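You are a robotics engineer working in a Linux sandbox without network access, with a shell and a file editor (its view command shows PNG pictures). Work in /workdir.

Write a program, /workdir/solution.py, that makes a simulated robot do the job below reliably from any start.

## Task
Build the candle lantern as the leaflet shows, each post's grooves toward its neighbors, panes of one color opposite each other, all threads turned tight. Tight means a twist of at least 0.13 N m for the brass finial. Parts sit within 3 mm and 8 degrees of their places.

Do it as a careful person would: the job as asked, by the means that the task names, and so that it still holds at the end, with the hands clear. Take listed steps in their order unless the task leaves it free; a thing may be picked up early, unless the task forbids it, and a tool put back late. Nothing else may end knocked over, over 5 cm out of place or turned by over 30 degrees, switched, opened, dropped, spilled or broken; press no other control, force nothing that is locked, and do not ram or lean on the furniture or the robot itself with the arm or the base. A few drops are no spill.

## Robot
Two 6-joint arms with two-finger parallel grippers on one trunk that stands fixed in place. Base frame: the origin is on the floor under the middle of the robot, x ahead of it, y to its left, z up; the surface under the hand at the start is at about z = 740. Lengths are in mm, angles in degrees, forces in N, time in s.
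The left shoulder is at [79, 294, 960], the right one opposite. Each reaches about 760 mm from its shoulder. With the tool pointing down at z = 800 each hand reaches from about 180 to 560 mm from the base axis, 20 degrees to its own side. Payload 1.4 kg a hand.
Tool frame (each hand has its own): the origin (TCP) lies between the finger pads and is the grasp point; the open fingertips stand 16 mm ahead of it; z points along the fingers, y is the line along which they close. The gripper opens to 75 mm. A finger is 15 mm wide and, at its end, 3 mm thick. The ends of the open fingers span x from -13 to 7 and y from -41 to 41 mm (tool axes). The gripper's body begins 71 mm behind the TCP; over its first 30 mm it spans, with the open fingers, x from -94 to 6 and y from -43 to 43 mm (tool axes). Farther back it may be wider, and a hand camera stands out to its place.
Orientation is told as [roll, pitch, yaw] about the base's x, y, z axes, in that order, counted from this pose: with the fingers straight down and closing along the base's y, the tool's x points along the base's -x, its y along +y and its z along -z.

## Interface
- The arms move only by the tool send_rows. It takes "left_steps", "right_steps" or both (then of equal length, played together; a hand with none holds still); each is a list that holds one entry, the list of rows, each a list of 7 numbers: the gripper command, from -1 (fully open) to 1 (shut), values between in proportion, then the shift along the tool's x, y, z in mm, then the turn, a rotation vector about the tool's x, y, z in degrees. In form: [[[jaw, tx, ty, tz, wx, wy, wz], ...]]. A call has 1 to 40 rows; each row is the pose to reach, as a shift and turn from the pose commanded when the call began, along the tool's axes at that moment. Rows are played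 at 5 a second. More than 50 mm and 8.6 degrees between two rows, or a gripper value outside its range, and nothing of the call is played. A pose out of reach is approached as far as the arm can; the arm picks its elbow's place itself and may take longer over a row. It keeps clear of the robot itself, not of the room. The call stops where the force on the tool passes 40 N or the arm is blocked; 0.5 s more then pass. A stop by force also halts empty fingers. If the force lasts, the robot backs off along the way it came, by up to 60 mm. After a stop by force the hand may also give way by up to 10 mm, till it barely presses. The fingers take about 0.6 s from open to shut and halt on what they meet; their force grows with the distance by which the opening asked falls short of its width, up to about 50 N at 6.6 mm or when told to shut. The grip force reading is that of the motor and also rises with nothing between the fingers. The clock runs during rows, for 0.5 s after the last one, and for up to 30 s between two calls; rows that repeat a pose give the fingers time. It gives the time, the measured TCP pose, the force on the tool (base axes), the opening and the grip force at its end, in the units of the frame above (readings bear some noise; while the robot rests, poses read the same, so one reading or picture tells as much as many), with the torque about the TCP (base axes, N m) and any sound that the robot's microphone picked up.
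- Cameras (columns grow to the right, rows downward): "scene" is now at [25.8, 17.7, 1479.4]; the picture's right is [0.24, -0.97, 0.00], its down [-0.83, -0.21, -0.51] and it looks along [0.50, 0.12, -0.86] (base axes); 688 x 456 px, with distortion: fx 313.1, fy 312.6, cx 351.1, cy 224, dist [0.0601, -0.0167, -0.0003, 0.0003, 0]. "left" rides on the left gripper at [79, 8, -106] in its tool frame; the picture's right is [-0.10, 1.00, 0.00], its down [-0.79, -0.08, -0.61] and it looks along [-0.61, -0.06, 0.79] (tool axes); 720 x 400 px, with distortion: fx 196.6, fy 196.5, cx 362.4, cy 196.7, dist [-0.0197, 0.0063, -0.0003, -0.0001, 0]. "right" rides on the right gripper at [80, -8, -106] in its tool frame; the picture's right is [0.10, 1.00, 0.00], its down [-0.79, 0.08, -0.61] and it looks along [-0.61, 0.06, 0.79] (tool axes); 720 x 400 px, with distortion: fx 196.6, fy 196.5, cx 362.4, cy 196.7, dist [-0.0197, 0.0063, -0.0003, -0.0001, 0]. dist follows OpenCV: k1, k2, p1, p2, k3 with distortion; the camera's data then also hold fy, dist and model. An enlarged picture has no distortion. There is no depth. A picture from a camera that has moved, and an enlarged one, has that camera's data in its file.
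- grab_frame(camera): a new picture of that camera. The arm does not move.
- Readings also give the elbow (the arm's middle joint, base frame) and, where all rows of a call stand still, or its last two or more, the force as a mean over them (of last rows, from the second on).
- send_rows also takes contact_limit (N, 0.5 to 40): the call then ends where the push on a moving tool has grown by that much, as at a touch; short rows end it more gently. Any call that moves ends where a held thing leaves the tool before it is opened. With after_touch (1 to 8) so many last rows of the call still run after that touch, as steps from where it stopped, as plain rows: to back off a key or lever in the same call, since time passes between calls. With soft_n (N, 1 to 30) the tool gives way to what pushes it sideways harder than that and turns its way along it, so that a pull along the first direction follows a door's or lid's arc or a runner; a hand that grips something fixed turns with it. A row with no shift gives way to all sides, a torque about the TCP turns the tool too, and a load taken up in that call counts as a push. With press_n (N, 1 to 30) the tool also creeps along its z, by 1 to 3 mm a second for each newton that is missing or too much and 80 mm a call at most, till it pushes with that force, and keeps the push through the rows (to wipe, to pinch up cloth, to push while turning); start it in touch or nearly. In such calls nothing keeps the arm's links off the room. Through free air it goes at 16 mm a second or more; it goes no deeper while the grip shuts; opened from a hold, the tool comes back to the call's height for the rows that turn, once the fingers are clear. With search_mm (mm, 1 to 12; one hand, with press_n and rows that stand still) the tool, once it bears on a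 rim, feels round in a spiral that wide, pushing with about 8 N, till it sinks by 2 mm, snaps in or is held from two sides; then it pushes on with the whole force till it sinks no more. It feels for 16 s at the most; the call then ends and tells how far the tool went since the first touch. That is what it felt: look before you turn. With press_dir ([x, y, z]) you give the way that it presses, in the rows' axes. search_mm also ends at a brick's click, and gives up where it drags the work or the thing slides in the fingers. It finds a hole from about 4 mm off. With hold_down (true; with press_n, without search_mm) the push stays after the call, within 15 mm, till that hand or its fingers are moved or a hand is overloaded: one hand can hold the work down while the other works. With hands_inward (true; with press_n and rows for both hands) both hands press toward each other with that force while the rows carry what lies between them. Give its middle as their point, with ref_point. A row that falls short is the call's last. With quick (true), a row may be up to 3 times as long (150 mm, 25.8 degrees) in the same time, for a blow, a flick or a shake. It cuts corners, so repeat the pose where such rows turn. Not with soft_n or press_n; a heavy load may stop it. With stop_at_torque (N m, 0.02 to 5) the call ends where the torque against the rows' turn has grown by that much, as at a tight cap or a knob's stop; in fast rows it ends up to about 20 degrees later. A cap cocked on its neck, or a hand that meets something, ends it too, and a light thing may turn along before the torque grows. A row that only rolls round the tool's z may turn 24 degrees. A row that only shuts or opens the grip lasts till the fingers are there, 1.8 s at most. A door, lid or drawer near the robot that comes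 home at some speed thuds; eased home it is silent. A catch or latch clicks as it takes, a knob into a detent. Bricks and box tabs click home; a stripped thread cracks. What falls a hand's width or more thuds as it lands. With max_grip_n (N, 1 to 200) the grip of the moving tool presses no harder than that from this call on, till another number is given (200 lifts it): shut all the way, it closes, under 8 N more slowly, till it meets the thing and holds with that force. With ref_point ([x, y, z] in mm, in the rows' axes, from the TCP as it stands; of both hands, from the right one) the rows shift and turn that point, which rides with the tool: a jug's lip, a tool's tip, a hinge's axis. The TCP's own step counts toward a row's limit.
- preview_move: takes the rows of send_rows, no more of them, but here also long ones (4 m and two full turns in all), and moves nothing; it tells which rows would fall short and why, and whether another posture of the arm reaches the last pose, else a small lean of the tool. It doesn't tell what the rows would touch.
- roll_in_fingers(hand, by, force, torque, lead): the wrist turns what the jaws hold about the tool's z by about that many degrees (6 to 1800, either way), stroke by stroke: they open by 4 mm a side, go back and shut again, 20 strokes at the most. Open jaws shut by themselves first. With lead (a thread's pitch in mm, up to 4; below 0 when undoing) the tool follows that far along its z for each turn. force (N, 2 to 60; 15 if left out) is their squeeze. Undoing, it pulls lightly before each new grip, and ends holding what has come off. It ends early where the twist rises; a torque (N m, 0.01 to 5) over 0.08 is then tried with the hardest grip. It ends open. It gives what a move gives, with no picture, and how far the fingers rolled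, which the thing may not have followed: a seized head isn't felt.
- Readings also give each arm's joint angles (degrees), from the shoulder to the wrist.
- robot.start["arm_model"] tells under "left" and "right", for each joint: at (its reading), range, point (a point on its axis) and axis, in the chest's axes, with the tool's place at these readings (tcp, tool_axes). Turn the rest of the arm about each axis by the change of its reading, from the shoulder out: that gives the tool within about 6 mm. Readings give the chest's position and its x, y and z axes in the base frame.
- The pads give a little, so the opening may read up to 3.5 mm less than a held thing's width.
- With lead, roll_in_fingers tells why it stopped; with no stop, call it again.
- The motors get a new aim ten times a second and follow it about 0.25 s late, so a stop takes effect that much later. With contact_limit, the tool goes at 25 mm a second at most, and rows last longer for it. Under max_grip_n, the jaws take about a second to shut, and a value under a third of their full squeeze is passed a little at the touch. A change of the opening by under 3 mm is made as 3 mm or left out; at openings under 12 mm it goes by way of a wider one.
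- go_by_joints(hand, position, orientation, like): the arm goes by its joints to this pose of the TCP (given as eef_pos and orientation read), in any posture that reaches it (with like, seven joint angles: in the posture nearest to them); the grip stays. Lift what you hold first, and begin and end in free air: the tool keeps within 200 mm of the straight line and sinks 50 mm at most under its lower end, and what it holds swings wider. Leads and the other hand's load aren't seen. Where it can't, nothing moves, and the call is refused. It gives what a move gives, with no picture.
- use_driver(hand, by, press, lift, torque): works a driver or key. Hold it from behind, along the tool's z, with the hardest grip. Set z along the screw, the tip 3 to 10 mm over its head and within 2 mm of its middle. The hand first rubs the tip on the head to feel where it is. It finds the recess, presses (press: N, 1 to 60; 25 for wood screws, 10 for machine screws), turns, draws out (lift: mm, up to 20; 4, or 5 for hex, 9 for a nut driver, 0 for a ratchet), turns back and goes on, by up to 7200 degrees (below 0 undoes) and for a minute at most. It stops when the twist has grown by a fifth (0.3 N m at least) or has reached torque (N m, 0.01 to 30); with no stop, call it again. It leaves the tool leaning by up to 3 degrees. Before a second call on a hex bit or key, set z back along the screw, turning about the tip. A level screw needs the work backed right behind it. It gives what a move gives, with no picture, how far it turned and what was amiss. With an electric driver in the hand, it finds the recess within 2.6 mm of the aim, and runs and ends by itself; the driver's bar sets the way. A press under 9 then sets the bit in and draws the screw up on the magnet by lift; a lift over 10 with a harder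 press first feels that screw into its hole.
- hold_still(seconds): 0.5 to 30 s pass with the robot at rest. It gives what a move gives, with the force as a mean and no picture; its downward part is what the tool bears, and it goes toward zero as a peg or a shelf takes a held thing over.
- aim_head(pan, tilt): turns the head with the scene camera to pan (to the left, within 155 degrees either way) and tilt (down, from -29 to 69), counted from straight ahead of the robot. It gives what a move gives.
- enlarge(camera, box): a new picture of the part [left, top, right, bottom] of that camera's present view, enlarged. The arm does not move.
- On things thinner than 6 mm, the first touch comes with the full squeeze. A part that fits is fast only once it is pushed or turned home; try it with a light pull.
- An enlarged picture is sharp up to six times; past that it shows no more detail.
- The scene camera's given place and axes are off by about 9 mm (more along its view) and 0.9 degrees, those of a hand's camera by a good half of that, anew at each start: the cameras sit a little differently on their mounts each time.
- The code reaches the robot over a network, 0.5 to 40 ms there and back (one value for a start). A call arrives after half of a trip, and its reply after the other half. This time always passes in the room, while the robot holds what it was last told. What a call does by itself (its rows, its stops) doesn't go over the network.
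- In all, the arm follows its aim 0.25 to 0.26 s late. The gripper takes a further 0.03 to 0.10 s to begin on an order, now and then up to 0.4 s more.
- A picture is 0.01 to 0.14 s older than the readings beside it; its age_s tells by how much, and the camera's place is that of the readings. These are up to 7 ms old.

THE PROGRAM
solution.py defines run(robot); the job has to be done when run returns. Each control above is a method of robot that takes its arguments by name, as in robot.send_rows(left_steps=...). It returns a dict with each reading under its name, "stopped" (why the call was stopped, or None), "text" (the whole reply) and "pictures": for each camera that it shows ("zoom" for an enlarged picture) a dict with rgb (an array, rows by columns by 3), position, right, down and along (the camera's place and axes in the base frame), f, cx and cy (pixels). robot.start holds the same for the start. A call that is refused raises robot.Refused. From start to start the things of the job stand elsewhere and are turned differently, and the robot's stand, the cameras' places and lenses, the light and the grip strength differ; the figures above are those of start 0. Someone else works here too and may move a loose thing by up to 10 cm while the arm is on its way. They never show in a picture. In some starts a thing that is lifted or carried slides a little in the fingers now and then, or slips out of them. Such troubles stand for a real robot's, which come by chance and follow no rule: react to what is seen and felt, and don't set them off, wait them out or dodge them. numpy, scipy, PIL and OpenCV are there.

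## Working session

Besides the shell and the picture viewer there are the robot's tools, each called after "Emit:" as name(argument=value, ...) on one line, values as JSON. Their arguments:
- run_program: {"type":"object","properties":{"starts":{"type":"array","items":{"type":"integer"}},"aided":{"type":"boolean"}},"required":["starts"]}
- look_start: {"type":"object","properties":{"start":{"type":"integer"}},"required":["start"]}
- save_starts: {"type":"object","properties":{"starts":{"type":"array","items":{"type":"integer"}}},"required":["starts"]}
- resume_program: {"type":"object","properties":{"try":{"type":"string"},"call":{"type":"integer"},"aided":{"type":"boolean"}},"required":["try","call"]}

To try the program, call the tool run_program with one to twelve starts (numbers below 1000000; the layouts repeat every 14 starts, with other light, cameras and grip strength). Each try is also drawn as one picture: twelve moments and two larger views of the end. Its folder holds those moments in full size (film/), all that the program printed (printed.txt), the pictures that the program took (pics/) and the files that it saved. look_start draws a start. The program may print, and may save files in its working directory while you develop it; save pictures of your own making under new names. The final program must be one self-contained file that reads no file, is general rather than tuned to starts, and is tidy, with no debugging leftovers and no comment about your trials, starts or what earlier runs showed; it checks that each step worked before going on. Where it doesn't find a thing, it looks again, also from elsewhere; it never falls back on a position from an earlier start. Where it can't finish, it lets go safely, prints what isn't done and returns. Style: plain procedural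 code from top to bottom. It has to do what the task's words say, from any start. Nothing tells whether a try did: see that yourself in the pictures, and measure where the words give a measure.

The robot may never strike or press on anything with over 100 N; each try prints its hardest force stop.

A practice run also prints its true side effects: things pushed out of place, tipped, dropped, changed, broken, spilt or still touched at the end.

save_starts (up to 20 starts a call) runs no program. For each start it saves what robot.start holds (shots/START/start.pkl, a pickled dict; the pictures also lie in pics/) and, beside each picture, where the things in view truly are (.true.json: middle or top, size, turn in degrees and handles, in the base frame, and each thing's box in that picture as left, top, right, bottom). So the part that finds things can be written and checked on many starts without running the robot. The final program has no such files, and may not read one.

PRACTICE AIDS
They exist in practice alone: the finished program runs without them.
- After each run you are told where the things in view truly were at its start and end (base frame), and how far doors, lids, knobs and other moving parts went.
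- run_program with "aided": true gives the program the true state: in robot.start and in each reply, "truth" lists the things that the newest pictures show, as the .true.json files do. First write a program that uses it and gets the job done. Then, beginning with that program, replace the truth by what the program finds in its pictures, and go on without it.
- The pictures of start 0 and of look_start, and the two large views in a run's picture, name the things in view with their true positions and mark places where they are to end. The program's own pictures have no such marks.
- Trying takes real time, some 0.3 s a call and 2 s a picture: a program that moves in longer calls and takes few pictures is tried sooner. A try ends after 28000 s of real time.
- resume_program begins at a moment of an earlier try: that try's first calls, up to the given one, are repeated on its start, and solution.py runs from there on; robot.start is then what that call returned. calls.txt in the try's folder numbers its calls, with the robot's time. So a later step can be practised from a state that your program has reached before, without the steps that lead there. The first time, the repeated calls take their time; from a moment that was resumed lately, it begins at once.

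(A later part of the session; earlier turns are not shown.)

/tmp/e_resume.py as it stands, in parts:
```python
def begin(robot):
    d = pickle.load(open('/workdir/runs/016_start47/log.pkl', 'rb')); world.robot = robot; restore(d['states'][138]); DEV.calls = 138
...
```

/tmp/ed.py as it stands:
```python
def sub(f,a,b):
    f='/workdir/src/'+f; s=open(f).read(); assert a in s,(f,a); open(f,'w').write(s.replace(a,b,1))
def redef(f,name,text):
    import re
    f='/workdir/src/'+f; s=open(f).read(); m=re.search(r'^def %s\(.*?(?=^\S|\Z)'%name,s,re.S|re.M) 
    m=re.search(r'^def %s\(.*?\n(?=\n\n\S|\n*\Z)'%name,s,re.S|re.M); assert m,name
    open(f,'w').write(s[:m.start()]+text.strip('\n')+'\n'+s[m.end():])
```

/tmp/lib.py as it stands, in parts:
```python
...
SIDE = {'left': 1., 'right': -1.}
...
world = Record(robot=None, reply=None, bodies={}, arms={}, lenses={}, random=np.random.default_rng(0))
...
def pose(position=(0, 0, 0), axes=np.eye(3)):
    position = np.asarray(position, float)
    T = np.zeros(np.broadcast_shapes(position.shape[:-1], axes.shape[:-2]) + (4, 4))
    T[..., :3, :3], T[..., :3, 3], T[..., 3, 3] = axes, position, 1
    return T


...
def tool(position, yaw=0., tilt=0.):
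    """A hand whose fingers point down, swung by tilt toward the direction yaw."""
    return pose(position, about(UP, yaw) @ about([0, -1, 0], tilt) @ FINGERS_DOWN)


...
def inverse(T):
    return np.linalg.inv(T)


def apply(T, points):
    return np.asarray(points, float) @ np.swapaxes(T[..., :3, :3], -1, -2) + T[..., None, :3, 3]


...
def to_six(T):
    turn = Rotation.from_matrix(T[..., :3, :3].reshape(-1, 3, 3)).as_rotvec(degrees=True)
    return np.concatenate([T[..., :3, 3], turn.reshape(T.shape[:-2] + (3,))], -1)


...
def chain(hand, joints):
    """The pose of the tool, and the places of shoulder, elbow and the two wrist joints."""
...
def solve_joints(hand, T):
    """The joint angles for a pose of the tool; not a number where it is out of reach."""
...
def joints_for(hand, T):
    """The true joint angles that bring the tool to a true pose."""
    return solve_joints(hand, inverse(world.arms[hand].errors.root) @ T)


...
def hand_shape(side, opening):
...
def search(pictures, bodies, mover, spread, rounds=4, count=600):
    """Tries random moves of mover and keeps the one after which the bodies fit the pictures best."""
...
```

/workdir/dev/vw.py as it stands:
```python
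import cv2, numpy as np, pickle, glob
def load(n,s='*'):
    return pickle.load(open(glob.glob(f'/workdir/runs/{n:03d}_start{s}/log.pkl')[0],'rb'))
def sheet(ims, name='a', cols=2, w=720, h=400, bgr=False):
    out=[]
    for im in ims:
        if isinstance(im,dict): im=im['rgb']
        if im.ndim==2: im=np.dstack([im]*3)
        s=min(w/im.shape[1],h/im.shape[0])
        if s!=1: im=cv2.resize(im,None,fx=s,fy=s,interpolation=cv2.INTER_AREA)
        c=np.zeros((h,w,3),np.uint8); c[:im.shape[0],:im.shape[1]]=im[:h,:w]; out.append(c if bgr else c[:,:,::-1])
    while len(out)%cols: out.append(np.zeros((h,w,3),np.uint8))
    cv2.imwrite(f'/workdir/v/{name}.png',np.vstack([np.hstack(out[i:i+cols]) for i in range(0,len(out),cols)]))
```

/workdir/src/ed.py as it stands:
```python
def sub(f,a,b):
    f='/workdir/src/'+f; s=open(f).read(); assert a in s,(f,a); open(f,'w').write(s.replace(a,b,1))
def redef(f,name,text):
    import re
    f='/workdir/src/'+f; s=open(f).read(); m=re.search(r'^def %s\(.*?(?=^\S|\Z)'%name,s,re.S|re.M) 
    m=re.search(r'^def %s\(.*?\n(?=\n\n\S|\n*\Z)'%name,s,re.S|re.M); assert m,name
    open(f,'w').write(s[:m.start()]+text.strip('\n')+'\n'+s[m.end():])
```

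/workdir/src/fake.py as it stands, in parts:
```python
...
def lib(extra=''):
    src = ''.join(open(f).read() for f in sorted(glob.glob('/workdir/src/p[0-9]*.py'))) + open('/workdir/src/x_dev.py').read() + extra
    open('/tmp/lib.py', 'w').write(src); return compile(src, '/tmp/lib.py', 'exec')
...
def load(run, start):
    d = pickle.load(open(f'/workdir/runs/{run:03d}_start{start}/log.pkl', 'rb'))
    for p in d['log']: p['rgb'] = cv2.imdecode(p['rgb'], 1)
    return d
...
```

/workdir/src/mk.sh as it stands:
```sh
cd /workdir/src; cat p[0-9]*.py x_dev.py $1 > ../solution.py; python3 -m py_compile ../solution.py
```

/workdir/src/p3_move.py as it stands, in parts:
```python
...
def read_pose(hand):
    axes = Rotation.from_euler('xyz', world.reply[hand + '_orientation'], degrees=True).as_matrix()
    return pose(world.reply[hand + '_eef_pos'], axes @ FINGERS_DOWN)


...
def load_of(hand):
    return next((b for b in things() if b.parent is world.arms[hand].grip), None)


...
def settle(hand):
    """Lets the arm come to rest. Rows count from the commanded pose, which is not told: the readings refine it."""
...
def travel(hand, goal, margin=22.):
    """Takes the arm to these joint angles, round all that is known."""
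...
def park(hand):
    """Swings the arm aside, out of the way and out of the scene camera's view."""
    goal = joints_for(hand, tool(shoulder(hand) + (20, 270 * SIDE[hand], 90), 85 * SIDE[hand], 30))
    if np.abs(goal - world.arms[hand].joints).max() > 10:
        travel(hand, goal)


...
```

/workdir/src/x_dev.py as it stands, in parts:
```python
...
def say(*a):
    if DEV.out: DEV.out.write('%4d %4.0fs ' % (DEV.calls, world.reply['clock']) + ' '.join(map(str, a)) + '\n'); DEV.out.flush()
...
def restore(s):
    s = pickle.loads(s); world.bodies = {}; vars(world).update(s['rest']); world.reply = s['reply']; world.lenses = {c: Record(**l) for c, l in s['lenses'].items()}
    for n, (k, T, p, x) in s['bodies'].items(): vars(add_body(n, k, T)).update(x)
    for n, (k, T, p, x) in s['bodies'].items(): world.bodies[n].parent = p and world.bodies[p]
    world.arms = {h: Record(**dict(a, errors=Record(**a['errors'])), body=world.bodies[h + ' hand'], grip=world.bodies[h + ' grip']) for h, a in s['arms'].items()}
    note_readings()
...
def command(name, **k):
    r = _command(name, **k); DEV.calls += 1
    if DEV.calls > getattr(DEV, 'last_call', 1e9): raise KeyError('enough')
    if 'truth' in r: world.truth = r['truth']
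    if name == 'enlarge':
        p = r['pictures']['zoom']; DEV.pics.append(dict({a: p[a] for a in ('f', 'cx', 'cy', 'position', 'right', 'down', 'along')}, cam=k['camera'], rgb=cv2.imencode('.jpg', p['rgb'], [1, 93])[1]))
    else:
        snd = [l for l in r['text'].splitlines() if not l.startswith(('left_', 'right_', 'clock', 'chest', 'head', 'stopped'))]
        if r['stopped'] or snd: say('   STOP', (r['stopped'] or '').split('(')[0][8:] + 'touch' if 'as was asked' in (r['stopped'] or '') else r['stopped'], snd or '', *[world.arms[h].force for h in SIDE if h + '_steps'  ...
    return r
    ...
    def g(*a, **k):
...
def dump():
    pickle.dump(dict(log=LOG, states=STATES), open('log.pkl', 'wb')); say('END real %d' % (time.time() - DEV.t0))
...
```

```bash
cd /workdir/src && python3 - <<'E'
from ed import *
sub('x_dev.py',"""'head', 'stopped'))]""","""'head', 'stopped')) and 'joints allow' not in l]""")
E
cat > t_o.py <<'E'
from fake import *
exec(lib())
run,S,lo,hi=map(int,sys.argv[1:5])
d=pickle.load(open(f'/workdir/runs/{run:03d}_start{S}/log.pkl','rb'))
stops=[int(l.split()[0]) for l in open(f'/workdir/runs/{run:03d}_start{S}/trace.txt') if 'STOP' in l]; last=0
for e in d['log']:
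    if e['f']!='look' or not lo<=e['call']<=hi: continue
    restore(e['state']); h=e['args'][0]; A=world.arms[h].aim
    restore(e['after']); R=read_pose(h); a=world.arms[h]
    w=to_six(R@inverse(A))[3:]
    print(e['call'],h[0],(load_of(h).name if load_of(h) else '-').ljust(7),'STOP' if any(last<s<=e['call'] for s in stops) else '    ','dpos',np.round(R[:3,3]-A[:3,3],1),'drot',np.round(w,1),'dq',np.round(a.readings-solve_joints(h,A),1)); last=e['call']
E
python3 t_o.py 16 47 0 200; python3 t_o.py 16 42 0 380
```

```text
90 r -            dpos [ 0.1 -2.8  1. ] drot [-0.1 -0.3  0.2] dq [-0.1 -0.6  0.9 -0.4  0.3 -0.3]
100 r frame        dpos [0.8 1.7 2.1] drot [ 0.1 -0.  -0.1] dq [ 0.2  0.  -0.6  0.5 -0.1  0.3]
107 r -       STOP dpos [-1.2  2.4 -0.9] drot [-0.  0. -0.] dq [ 0.3 -0.5  1.3 -0.7  0.1  0.3]
113 l -            dpos [4.5 1.6 1.7] drot [0.3 0.1 0.2] dq [-0.3  1.2 -2.3  1.2  0.2 -0.2]
123 l base         dpos [-2.6  5.7 -3.6] drot [2.3 0.7 0.2] dq [ 0.2  0.7 -0.5  1.9  1.4 -0.1]
128 l base         dpos [-0.6  4.3 -1.5] drot [2.2 0.2 0.1] dq [ 0.3  0.7 -1.   1.9  1.6 -0.3]
135 l -       STOP dpos [ 0.   1.  -0.4] drot [ 2.1  0.  -0.2] dq [ 0.6  1.  -1.6  1.9  1.7 -0.3]
90 r -            dpos [0.6 0.9 0.4] drot [ 0.4  0.1 -0.1] dq [-0.1 -0.  -0.1 -0.1 -0.4  0. ]
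100 r frame        dpos [-1.  -2.3 -0.8] drot [-0.   0.1  0.2] dq [-0.5  0.2 -0.  -0.2 -0.  -0.7]
107 r -            dpos [-0.5 -0.1 -0.5] drot [-0.2  0.2 -0. ] dq [0.1 0.1 0.  0.1 0.2 0.1]
113 l -            dpos [ 1.7 -1.1  1.7] drot [ 0.  -0.1  0.2] dq [ 0.1  0.4 -1.   0.5  0.2  0.3]
123 l base         dpos [-1.2  5.8 -2.5] drot [ 1.3  0.4 -0.3] dq [-0.3  0.1  0.2  0.9  0.5 -0.8]
128 l base         dpos [ 0.7  1.7 -1.3] drot [ 1.2 -0.2  0.2] dq [ 0.2  0.4 -0.4  0.6  1.1  0. ]
135 l -       STOP dpos [-0.6 -1.2 -1. ] drot [ 0.9 -0.1 -0. ] dq [ 0.5  0.5 -0.6  0.5  0.9  0.2]
140 l -            dpos [-0.5  0.3  8.7] drot [ 1.  -0.3  0.1] dq [ 0.3 -1.2  0.3  0.5  1.  -0.2]
152 l cup          dpos [ 0.7 -0.7 -3.3] drot [ 0.5  0.2 -0.3] dq [ 0.   0.7 -0.3  0.   0.1 -0.3]
157 l cup          dpos [ 0.8  2.3 -1.6] drot [ 0.7 -0.2  0.3] dq [-0.   0.4 -0.1  0.4  0.6  0.2]
163 l cup          dpos [-0.3  0.4 -0.8] drot [ 0.6 -0.  -0. ] dq [ 0.2  0.4 -0.5  0.6  0.4  0.1]
169 l cup          dpos [-0.4  0.9 -1.1] drot [0.5 0.1 0.1] dq [ 0.   0.3 -0.3  0.5  0.2  0.2]
175 l cup          dpos [-0.3 -0.5  0. ] drot [0.4 0.1 0.1] dq [ 0.1  0.4 -0.7  0.8  0.2  0.2]
181 l cup     STOP dpos [0.8 0.1 0. ] drot [0.5 0.1 0.2] dq [-0.   0.5 -0.8  0.9  0.2  0.2]
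188 l -       STOP dpos [ 0.6 -0.7 -2.1] drot [0.6 0.1 0.2] dq [ 0.1  0.9 -0.8  0.6  0.3  0.3]
195 l -            dpos [2.1 0.  3.4] drot [ 0.3 -0.3  0.1] dq [ 0.1 -0.1 -0.7  0.8  0.4  0.2]
207 l candle       dpos [-3.2  1.8 -1.3] drot [0.4 0.  0.4] dq [ 0.4 -0.4  0.7  0.1  0.6  0.5]
213 l candle       dpos [ 0.9  0.2 -0.5] drot [ 0.5 -0.1  0.3] dq [ 0.1  0.3 -0.4  0.4  0.5  0.2]
219 l candle       dpos [-0.1  0.4 -0.5] drot [0.3 0.1 0.3] dq [ 0.1  0.2 -0.3  0.5  0.3  0.3]
225 l candle       dpos [ 0.2  0.5 -0.4] drot [ 0.  -0.   0.3] dq [-0.   0.   0.1 -0.   0.2  0.2]
231 l candle       dpos [-0.4 -0.2 -0.2] drot [0.3 0.2 0. ] dq [ 0.1  0.2 -0.4  0.6  0.   0.1]
238 l -       STOP dpos [-0.1 -2.9 -0.7] drot [ 0.1 -0.1  0. ] dq [ 0.4  0.5 -0.5  0.   0.4  0.3]
245 r -            dpos [ 0.2 -2.8 -0.2] drot [ 0.  -0.3 -0.7] dq [-0.2 -0.8  1.5 -1.   0.4  0.4]
257 r post 2       dpos [-0.   0.  -0.4] drot [ 0.   0.5 -0.6] dq [-0.1  0.1 -0.1  0.  -0.1  0.7]
262 r post 2       dpos [ 0.6  0.7 -0. ] drot [-0.1 -0.  -0.4] dq [ 0.1  0.2 -0.2 -0.1  0.3  0.4]
267 r post 2       dpos [ 0.8 -0.1 -0.6] drot [ 0.   0.1 -0.5] dq [-0.1  0.   0.1 -0.3  0.1  0.4]
272 r post 2       dpos [ 0.4  0.3 -0.5] drot [-0.3  0.3 -0.4] dq [ 0.   0.4 -0.3  0.2  0.1  0.4]
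279 r -       STOP dpos [-0.8  0.5 -1.1] drot [ 0.   0.  -0.2] dq [ 0.2 -0.   0.3 -0.4  0.2  0.4]
285 l -            dpos [-0.6  0.1 -0.6] drot [-0.2  0.1 -0. ] dq [-0.1 -0.2  0.4 -0.2 -0.3  0.1]
297 l post 0       dpos [-0.  -0.1 -0.6] drot [ 0.2  0.2 -0.1] dq [-0.1  0.2 -0.2  0.2 -0.2 -0.2]
303 l post 0       dpos [-0.8  0.2  0.2] drot [ 0.3 -0.  -0. ] dq [ 0.2  0.1 -0.2  0.4  0.2  0.1]
309 l post 0       dpos [ 0.3 -0.1 -0.2] drot [ 0.3 -0.   0.1] dq [ 0.1  0.3 -0.3  0.3  0.2  0.1]
315 l post 0       dpos [ 0.4 -0.7  0.5] drot [0.4 0.1 0.1] dq [ 0.1  0.6 -0.7  0.6  0.2  0.2]
323 l -       STOP dpos [ 0.1  0.4 -1.2] drot [0.3 0.1 0.1] dq [-0.   0.2 -0.   0.1  0.1  0. ]
330 l -            dpos [-0.6 -0.3  1.2] drot [-0.2 -0.2  0.2] dq [ 0.1 -0.4  0.5 -0.3  0.2  0.3]
342 l post 1       dpos [-0.3  0.2  0.4] drot [ 0.1 -0.3  0.1] dq [ 0.1 -0.3  0.3 -0.3  0.3  0.1]
347 l post 1       dpos [ 0.   0.6 -1.2] drot [0.3 0.  0.1] dq [ 0.1  0.   0.1 -0.   0.3  0. ]
352 l post 1       dpos [-0.3 -0.4 -0.5] drot [ 0.3 -0.1 -0.1] dq [ 0.2  0.1 -0.1  0.1  0.3  0. ]
357 l post 1       dpos [-0.  -0.8  0.2] drot [ 0.1 -0.  -0. ] dq [ 0.2  0.1 -0.2  0.1  0.2  0.1]
362 l post 1       dpos [ 0.2 -0.3  0.2] drot [ 0.  0. -0.] dq [ 0.   0.1 -0.2  0.1  0.  -0. ]
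369 l -       STOP dpos [ 0.3 -0.1 -0.8] drot [ 0.   0.1 -0.2] dq [-0.1  0.3 -0.2  0.2 -0.2 -0.3]
375 r -            dpos [ 2.4 -2.2  1.5] drot [ 0.2 -0.3 -0.5] dq [-0.3  0.  -0.2 -0.1  0.1  0.2]
```

```bash
cd /workdir/src && cat > e_prev.py <<'E'
def _run(robot):
    begin(robot); park('right'); settle('left'); arm = world.arms['left']; out = []
    def scan(P):
        rows = [[-1] + r for r in to_six(inverse(arm.aim) @ P).tolist()]
        try: r = robot.preview_move(left_steps=[rows]); return r
        except robot.Refused as e: return dict(text='REFUSED ' + str(e))
    for z in (770, 850, 930, 1010):
        for y in (0, 80, 160):
            for yaw, tilt in ((0, 0), (0, 25), (-70, 15), (60, 15)):
                xs = np.arange(360, 160, -5.)
                P = tool(np.column_stack([xs, 0 * xs + y, 0 * xs + z]), yaw + 0 * xs, tilt)
                r = scan(P); out.append((P, r)); say(z, y, yaw, tilt, r['text'][:400].replace('\n', '|'), list(r) if len(out) == 1 else '')
    pickle.dump(out, open('prev.pkl', 'wb'))
E
sh mk.sh e_prev.py
```

```text
(no output)
```

Emit:
run_program(starts=[45])

```text
start 45: the program ran to its end; ended at 5 s after 50 calls; force stops 0; side effects: none; picture: runs/018_start45/film.png
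truly, at the start (base frame, mm): lantern base middle [509.0, 213.0, 820.0], turned -77.0 degrees; grooved post middle [548.0, 8.0, 814.0], turned -88.0 degrees; grooved post middle [550.0, -42.0, 814.0], turned -88.0 degrees; grooved post middle [552.0, -92.0, 814.0], turned -88.0 degrees; grooved post middle [554.0, -142.0, 814.0], turned -88.0 degrees; candle cup middle [292.0, 303.0, 749.0], turned -80.0 degrees; pillar candle middle [336.0, 212.0, 774.0], turned 8.0 degrees; pink pane middle [466.0, 407.0, 808.0], turned -79.0 degrees; teal pane middle [554.0, 424.0, 808.0], turned -79.0 degrees; pink pane middle [515.0, 416.0, 808.0], turned -79.0 degrees; teal pane middle [603.0, 434.0, 808.0], turned -79.0 degrees; top frame middle [415.0, -46.0, 745.0], turned -90.0 degrees; brass finial middle [297.0, -108.0, 752.0], turned 146.0 degrees; brass finial middle [622.0, -32.0, 752.0], turned 122.0 degrees; brass finial middle [280.0, 67.0, 752.0], turned -166.0 degrees; brass finial middle [459.0, -191.0, 752.0], turned -170.0 degrees
truly, at the end (base frame, mm): lantern base middle [509.0, 213.0, 820.0], turned -77.0 degrees; grooved post middle [548.0, 8.0, 814.0], turned -88.0 degrees; grooved post middle [550.0, -42.0, 814.0], turned -88.0 degrees; grooved post middle [552.0, -92.0, 814.0], turned -88.0 degrees; grooved post middle [554.0, -142.0, 814.0], turned -88.0 degrees; candle cup middle [292.0, 303.0, 749.0], turned -80.0 degrees; pillar candle middle [336.0, 212.0, 774.0], turned 8.0 degrees; pink pane middle [466.0, 407.0, 808.0], turned -79.0 degrees; teal pane middle [554.0, 424.0, 808.0], turned -79.0 degrees; pink pane middle [515.0, 416.0, 808.0], turned -79.0 degrees; teal pane middle [603.0, 434.0, 808.0], turned -79.0 degrees; top frame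 middle [415.0, -46.0, 745.0], turned -90.0 degrees; brass finial middle [297.0, -108.0, 752.0], turned 146.0 degrees; brass finial middle [622.0, -32.0, 752.0], turned 122.0 degrees; brass finial middle [280.0, 67.0, 752.0], turned -166.0 degrees; brass finial middle [459.0, -191.0, 752.0], turned -170.0 degrees
```

```bash
cd /workdir/runs; head -5 018_start45/trace.txt | cut -c1-520
```

```text
   2    4s 770 0 0 0 left hand would fall short: row 40 (row 40: the arm would meet the robot's body; short by 5.0 mm and 0.0 degrees; no clear posture reaches the last pose from here; it does with the tool turned by [0.0, 15.0, 0.0] degrees about the base axes) ['stopped', 'text', 'left hand would fall short', 'pictures']
   2    4s 770 0 0 25 left hand would fall short: row 12, 13, 14, 15, 16, 17, 18, 19, 20, 21, 22, 23, 24, 25, 26, 27, 28, 29, 30, 31, 32, 33, 34, 35, 36, 37, 38, 39, 40 (row 12: the arm would meet the robot's body; short by 3.0 mm and 0.0 degrees; no clear posture reaches the last pose from here) 
   2    4s 770 0 -70 15 left hand would fall short: row 28, 29, 30, 31, 32, 33, 34, 35, 36, 37, 38, 39, 40 (row 28: the arm would meet the robot's body; short by 6.0 mm and 0.0 degrees; no clear posture reaches the last pose from here) 
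   2    4s 770 0 60 15 left hand would fall short: row 24, 25, 26, 27, 28, 29, 30, 31, 32, 33, 34, 35, 36, 37, 38, 39, 40 (row 24: joint 6 at its end (1 is at the shoulder); short by 6.0 mm and 0.0 degrees; no clear posture reaches the last pose from here) 
   2    4s 770 80 0 0 left hand would fall short: row 40 (row 40: the arm would meet the robot's body; short by 6.0 mm and 0.0 degrees; no clear posture reaches the last pose from here; it does with the tool turned by [0.0, 15.0, 0.0] degrees about the base axes) 
```

```bash
cd /workdir/src && cat > t_r.py <<'E'
from fake import *
import re
exec(lib())
out=pickle.load(open('/workdir/runs/018_start45/prev.pkl','rb'))
for P,r in out:
    m=re.search(r"\(row (\d+): ([^;]*); short by ([\d.]+)",r['text'])
    if not m or 'body' not in m[2]: continue
    T=pose((float(m[3]),0,0))@P[int(m[1])-1]; q=solve_joints('left',T); pts=chain('left',q)[1]
    cam=apply(T,[(85,8,-124)])[0]; hs=apply(T,hand_shape(1,75).skin)
    print(T[:3,3],'cam',np.round(cam),'minx hand',np.round(hs[hs[:,0].argmin()]),'elbow',np.round(pts[1]),'bend',np.round(pts[2]),'wrist',np.round(pts[3]))
E
python3 t_r.py
```

```text
[170.   0. 770.] cam [ 85.   8. 894.] minx hand [ 68.  -6. 911.] elbow [ 131.  161. 1186.] bend [ 214.    0. 1011.] wrist [214.   0. 937.]
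[308.   0. 770.] cam [179.   8. 846.] minx hand [156.  -6. 855.] elbow [ 157.  167. 1181.] bend [ 266.   16. 1011.] wrist [277.  -0. 940.]
[231.   0. 770.] cam [199. 110. 868.] minx hand [164.   3. 837.] elbow [ 133.  172. 1192.] bend [ 221.   17. 1014.] wrist [231.   1. 942.]
[171.  80. 770.] cam [ 86.  88. 894.] minx hand [ 69.  74. 911.] elbow [ 124.  209. 1208.] bend [ 215.   80. 1011.] wrist [215.  80. 937.]
[309.  80. 770.] cam [180.  88. 846.] minx hand [157.  74. 855.] elbow [ 147.  212. 1203.] bend [ 262.   96. 1010.] wrist [278.  80. 940.]
[231.  80. 770.] cam [199. 190. 868.] minx hand [164.  83. 837.] elbow [ 123.  219. 1211.] bend [ 220.   95. 1014.] wrist [231.  81. 942.]
[241.  80. 770.] cam [177. -15. 868.] minx hand [154. -26. 880.] elbow [ 138.  205. 1203.] bend [ 245.   74. 1016.] wrist [241.  79. 942.]
[171. 160. 770.] cam [ 86. 168. 894.] minx hand [ 69. 154. 911.] elbow [ 110.  255. 1220.] bend [ 215.  160. 1011.] wrist [215. 160. 937.]
[309. 160. 770.] cam [180. 168. 846.] minx hand [157. 154. 855.] elbow [ 134.  253. 1215.] bend [ 256.  175. 1008.] wrist [278. 160. 940.]
[231. 160. 770.] cam [199. 270. 868.] minx hand [164. 163. 837.] elbow [ 106.  263. 1221.] bend [ 218.  171. 1014.] wrist [231. 161. 942.]
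[241. 160. 770.] cam [177.  65. 868.] minx hand [154.  54. 880.] elbow [ 123.  251. 1217.] bend [ 243.  158. 1016.] wrist [241. 159. 942.]
[170.   0. 850.] cam [ 85.   8. 974.] minx hand [ 68.  -6. 991.] elbow [ 112.  199. 1207.] bend [ 214.    0. 1091.] wrist [ 214.    0. 1017.]
[175.   0. 850.] cam [ 46.   8. 926.] minx hand [ 23.  -6. 935.] elbow [  82.  221. 1217.] bend [ 142.    9. 1093.] wrist [ 144.    0. 1020.]
[209.   0. 850.] cam [177. 110. 948.] minx hand [142.   3. 917.] elbow [ 102.  216. 1214.] bend [ 200.   18. 1094.] wrist [ 209.    1. 1022.]
[171.  80. 850.] cam [ 86.  88. 974.] minx hand [ 69.  74. 991.] elbow [  91.  256. 1222.] bend [ 215.   80. 1091.] wrist [ 215.   80. 1017.]
[175.  80. 850.] cam [ 46.  88. 926.] minx hand [ 23.  74. 935.] elbow [  63.  293. 1224.] bend [ 140.   91. 1093.] wrist [ 144.   80. 1020.]
[209.  80. 850.] cam [177. 190. 948.] minx hand [142.  83. 917.] elbow [  77.  275. 1224.] bend [ 198.   96. 1094.] wrist [ 209.   81. 1022.]
[207.  80. 850.] cam [143. -15. 948.] minx hand [120. -26. 960.] elbow [  90.  254. 1222.] bend [ 212.   72. 1096.] wrist [ 207.   79. 1022.]
[171. 160. 850.] cam [ 86. 168. 974.] minx hand [ 69. 154. 991.] elbow [  56.  304. 1223.] bend [ 215.  160. 1091.] wrist [ 215.  160. 1017.]
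[175. 160. 850.] cam [ 46. 168. 926.] minx hand [ 23. 154. 935.] elbow [  19.  368. 1205.] bend [ 136.  175. 1092.] wrist [ 144.  160. 1020.]
[209. 160. 850.] cam [177. 270. 948.] minx hand [142. 163. 917.] elbow [  36.  322. 1219.] bend [ 196.  172. 1094.] wrist [ 209.  161. 1022.]
[207. 160. 850.] cam [143.  65. 948.] minx hand [120.  54. 960.] elbow [  52.  307. 1222.] bend [ 210.  156. 1096.] wrist [ 207.  159. 1022.]
```

```bash
cd /workdir/src && cat > /tmp/t.py <<'E'
import sys; sys.path.insert(0,'/workdir/src')
from fake import *
exec(lib())
for h,q in (('right',[43.7,-7.3,149.4,17.5,129.5,64.7]),('right',[57.4,-14.2,160.1,-6.2,93.2,-25.5]),('left',[48.4,23.2,124.6,24,104.1,62.5])):
    T,p=chain(h,np.array(q)); c=apply(T,np.vstack(hand_shape(SIDE[h],75).solids)); g=np.maximum(c[:,0]-163,c[:,2]-878)
    print(T[:3,3],g.min(),c[g.argmin()],p.round())
E
python3 /tmp/t.py; cat > e_prev.py <<'E'
def _run(robot):
    begin(robot); park('right'); settle('left'); arm = world.arms['left']; out = []
    def scan(P, tag):
        rows = [[-1] + r for r in to_six(inverse(arm.aim) @ P).tolist()]
        try: r = robot.preview_move(left_steps=[rows])
        except robot.Refused as e: r = dict(text='REFUSED ' + str(e))
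        out.append((P, r, tag, world.arms['right'].readings))
    for y in (200, 240, 280, 320, 360, 400, 450, 500):
        for yaw, tilt in ((0, 25), (30, 35), (60, 35)):
            xs = np.arange(360, 160, -5.)
            scan(tool(np.column_stack([xs, 0 * xs + y, 0 * xs + 770]), yaw + 0 * xs, tilt), 'y')
    for x in (200, 240, 280):
        for y in (0, 100, 200):
            zs = np.arange(920, 760, -4.)
            scan(tool(np.column_stack([0 * zs + x, 0 * zs + y, zs]), 0 * zs, 25), 'z')
    for T in (tool((350, -60, 950), 0, 20), tool((330, -100, 950), 60, 45), tool((350, -60, 980), -60, 10)):
        travel('right', joints_for('right', T)); settle('right')
        for yaw, tilt in ((0, 20), (-60, 45), (60, 15), (-90, 60)):
            for x, z in ((280, 950), (350, 950), (400, 900), (350, 1030)):
                ys = np.arange(240, -80, -8.)
                scan(tool(np.column_stack([0 * ys + x, ys, 0 * ys + z]), yaw + 0 * ys, tilt), 'arm')
    pickle.dump(out, open('prev.pkl', 'wb'))
E
sed -i "s/begin(robot); park('right');/begin(robot); park('right'); park('left');/" e_prev.py; sh mk.sh e_prev.py
```

```text
[ 289.9 -184.4  845.3] -14.789339113911069 [ 148.2 -137.3  851.2] [[  74. -286.  960.]
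 [  50. -309. 1222.]
 [ 193. -173. 1065.]
 [ 212. -155.  996.]]
[227.5 -90.5 838.5] -14.25632737915106 [ 148.7 -111.3  857.1] [[  71. -283.  960.]
 [  36. -338. 1216.]
 [ 137. -180. 1047.]
 [ 162. -140.  990.]]
[274.6  62.4 781.8] -17.875381365331833 [145.1  51.7 855.7] [[  73.  285.  960.]
 [ 142.  207. 1203.]
 [ 263.   72. 1027.]
 [ 270.   64.  954.]]
```

Emit:
resume_program(try="018_start45", call=0)

```text
refused: call: 1 to 50 in that try
```

Emit:
resume_program(try="018_start45", call=1)

```text
start 45: the program ran to its end; ended at 3 s after 0 calls; force stops 0; side effects: none; picture: runs/019_start45/film.png
truly, at the start (base frame, mm): lantern base middle [509.0, 213.0, 820.0], turned -77.0 degrees; grooved post middle [548.0, 8.0, 814.0], turned -88.0 degrees; grooved post middle [550.0, -42.0, 814.0], turned -88.0 degrees; grooved post middle [552.0, -92.0, 814.0], turned -88.0 degrees; grooved post middle [554.0, -142.0, 814.0], turned -88.0 degrees; candle cup middle [292.0, 303.0, 749.0], turned -80.0 degrees; pillar candle middle [336.0, 212.0, 774.0], turned 8.0 degrees; pink pane middle [466.0, 407.0, 808.0], turned -79.0 degrees; teal pane middle [554.0, 424.0, 808.0], turned -79.0 degrees; pink pane middle [515.0, 416.0, 808.0], turned -79.0 degrees; teal pane middle [603.0, 434.0, 808.0], turned -79.0 degrees; top frame middle [415.0, -46.0, 745.0], turned -90.0 degrees; brass finial middle [297.0, -108.0, 752.0], turned 146.0 degrees; brass finial middle [622.0, -32.0, 752.0], turned 122.0 degrees; brass finial middle [280.0, 67.0, 752.0], turned -166.0 degrees; brass finial middle [459.0, -191.0, 752.0], turned -170.0 degrees
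truly, at the end (base frame, mm): lantern base middle [509.0, 213.0, 820.0], turned -77.0 degrees; grooved post middle [548.0, 8.0, 814.0], turned -88.0 degrees; grooved post middle [550.0, -42.0, 814.0], turned -88.0 degrees; grooved post middle [552.0, -92.0, 814.0], turned -88.0 degrees; grooved post middle [554.0, -142.0, 814.0], turned -88.0 degrees; candle cup middle [292.0, 303.0, 749.0], turned -80.0 degrees; pillar candle middle [336.0, 212.0, 774.0], turned 8.0 degrees; pink pane middle [466.0, 407.0, 808.0], turned -79.0 degrees; teal pane middle [554.0, 424.0, 808.0], turned -79.0 degrees; pink pane middle [515.0, 416.0, 808.0], turned -79.0 degrees; teal pane middle [603.0, 434.0, 808.0], turned -79.0 degrees; top frame middle [415.0, -46.0, 745.0], turned -90.0 degrees; brass finial middle [297.0, -108.0, 752.0], turned 146.0 degrees; brass finial middle [622.0, -32.0, 752.0], turned 122.0 degrees; brass finial middle [280.0, 67.0, 752.0], turned -166.0 degrees; brass finial middle [459.0, -191.0, 752.0], turned -170.0 degrees
CRASH KeyError('left')
```

```bash
cd /workdir/src; tail -3 ../runs/019_start45/trace.txt | cut -c1-200; cat > t_r.py <<'E'
from fake import *
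import re
exec(lib())
out=pickle.load(open('/workdir/runs/019_start45/prev.pkl','rb'))
for P,r,tag,qr in out:
    m=re.search(r"\(row (\d+): ([^;]*); short by ([\d.]+)",r['text'])
    if not m or 'joint' in m[2] or 'reach' in m[2] or m[1]=='1': continue
    back={'y':(1,0,0),'z':(0,0,1),'arm':(0,1,0)}[tag]
    T=pose(float(m[3])*np.array(back))@P[int(m[1])-1]; q=solve_joints('left',T); hs=apply(T,hand_shape(1,75).skin)
    if tag!='arm':
        g=np.maximum(hs[:,0]-160,hs[:,2]-860); print(tag,T[:3,3],m[2][-12:],'%.0f'%g.min(),hs[g.argmin()].round())
    else:
        Tr=chain('right',qr)[0]; hr=apply(Tr,hand_shape(-1,75).skin); d=cKDTree(hr).query(hs)[0].min()
        print(tag,m[2][-12:],'%.0f'%d,end='; ')
E
python3 t_r.py
```

```text
KeyError: 'left'

   0    3s END real 0Traceback (most recent call last):
  File "/workdir/src/t_r.py", line 4, in <module>
    out=pickle.load(open('/workdir/runs/019_start45/prev.pkl','rb'))
                    ~~~~^^^^^^^^^^^^^^^^^^^^^^^^^^^^^^^^^^^^^^^^^^^
FileNotFoundError: [Errno 2] No such file or directory: '/workdir/runs/019_start45/prev.pkl'
```

Emit:
run_program(starts=[45])

```text
start 45: the program ran to its end; ended at 23 s after 90 calls; force stops 0; side effects: none; picture: runs/020_start45/film.png
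truly, at the start (base frame, mm): lantern base middle [509.0, 213.0, 820.0], turned -77.0 degrees; grooved post middle [548.0, 8.0, 814.0], turned -88.0 degrees; grooved post middle [550.0, -42.0, 814.0], turned -88.0 degrees; grooved post middle [552.0, -92.0, 814.0], turned -88.0 degrees; grooved post middle [554.0, -142.0, 814.0], turned -88.0 degrees; candle cup middle [292.0, 303.0, 749.0], turned -80.0 degrees; pillar candle middle [336.0, 212.0, 774.0], turned 8.0 degrees; pink pane middle [466.0, 407.0, 808.0], turned -79.0 degrees; teal pane middle [554.0, 424.0, 808.0], turned -79.0 degrees; pink pane middle [515.0, 416.0, 808.0], turned -79.0 degrees; teal pane middle [603.0, 434.0, 808.0], turned -79.0 degrees; top frame middle [415.0, -46.0, 745.0], turned -90.0 degrees; brass finial middle [297.0, -108.0, 752.0], turned 146.0 degrees; brass finial middle [622.0, -32.0, 752.0], turned 122.0 degrees; brass finial middle [280.0, 67.0, 752.0], turned -166.0 degrees; brass finial middle [459.0, -191.0, 752.0], turned -170.0 degrees
truly, at the end (base frame, mm): lantern base middle [509.0, 213.0, 820.0], turned -77.0 degrees; grooved post middle [548.0, 8.0, 814.0], turned -88.0 degrees; grooved post middle [550.0, -42.0, 814.0], turned -88.0 degrees; grooved post middle [552.0, -92.0, 814.0], turned -88.0 degrees; grooved post middle [554.0, -142.0, 814.0], turned -88.0 degrees; candle cup middle [292.0, 303.0, 749.0], turned -80.0 degrees; pillar candle middle [336.0, 212.0, 774.0], turned 8.0 degrees; pink pane middle [466.0, 407.0, 808.0], turned -79.0 degrees; teal pane middle [554.0, 424.0, 808.0], turned -79.0 degrees; pink pane middle [515.0, 416.0, 808.0], turned -79.0 degrees; teal pane middle [603.0, 434.0, 808.0], turned -79.0 degrees; top frame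 middle [415.0, -46.0, 745.0], turned -90.0 degrees; brass finial middle [297.0, -108.0, 752.0], turned 146.0 degrees; brass finial middle [622.0, -32.0, 752.0], turned 122.0 degrees; brass finial middle [280.0, 67.0, 752.0], turned -166.0 degrees; brass finial middle [459.0, -191.0, 752.0], turned -170.0 degrees
```

```bash
cd /workdir/src; sed -i 's/019_/020_/' t_r.py; python3 t_r.py
```

```text
y [258. 200. 770.] robot's body -3 [157.  69. 827.]
y [258. 240. 770.] robot's body -3 [157. 109. 827.]
y [258. 280. 770.] robot's body -3 [157. 149. 827.]
y [309. 320. 770.] robot's body -3 [157. 314. 855.]
y [306. 320. 770.] robot's body -7 [153. 257. 827.]
y [258. 320. 770.] robot's body -3 [157. 189. 827.]
y [309. 360. 770.] robot's body -3 [157. 354. 855.]
y [306. 360. 770.] robot's body -7 [153. 297. 827.]
y [258. 360. 770.] robot's body -3 [157. 229. 827.]
y [309. 400. 770.] robot's body -3 [157. 394. 855.]
y [307. 400. 770.] robot's body -6 [154. 337. 827.]
y [258. 400. 770.] robot's body -3 [157. 269. 827.]
y [204. 450. 770.] robot's body -36 [ 66. 444. 824.]
y [307. 450. 770.] robot's body -6 [154. 387. 827.]
y [258. 450. 770.] robot's body -3 [157. 319. 827.]
y [301. 500. 770.] robot's body -12 [148. 437. 827.]
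y [258. 500. 770.] robot's body -3 [157. 369. 827.]
z [200. 100. 802.] robot's body -4 [ 62.  94. 856.]
z [240.   0. 803.] robot's body -3 [102.  -6. 857.]
z [240. 100. 802.] robot's body -4 [102.  94. 856.]
z [280.   0. 803.] robot's body -3 [142.  -6. 857.]
z [280. 100. 802.] robot's body -4 [142.  94. 856.]
z [280. 200. 802.] robot's body -4 [142. 194. 856.]
arm he other arm 1; arm he other arm 32; arm he other arm 9; arm he other arm 26; arm he other arm 0; arm he other arm 0; arm he other arm 0; arm he other arm 1; arm he other arm 2; arm he other arm 21; arm he other arm 1; arm he other arm 0; arm he other arm 1; arm he other arm 1; arm he other arm 2; arm he other arm 1; arm he other arm 4; arm he other arm 1; arm he other arm 2; arm he other arm 16; arm he other arm 3; arm he other arm 1; arm he other arm 1; arm he other arm 0; arm he other arm 4; arm he other arm 7; arm he other arm 15; arm he other arm 1; arm he other arm 0; 
```

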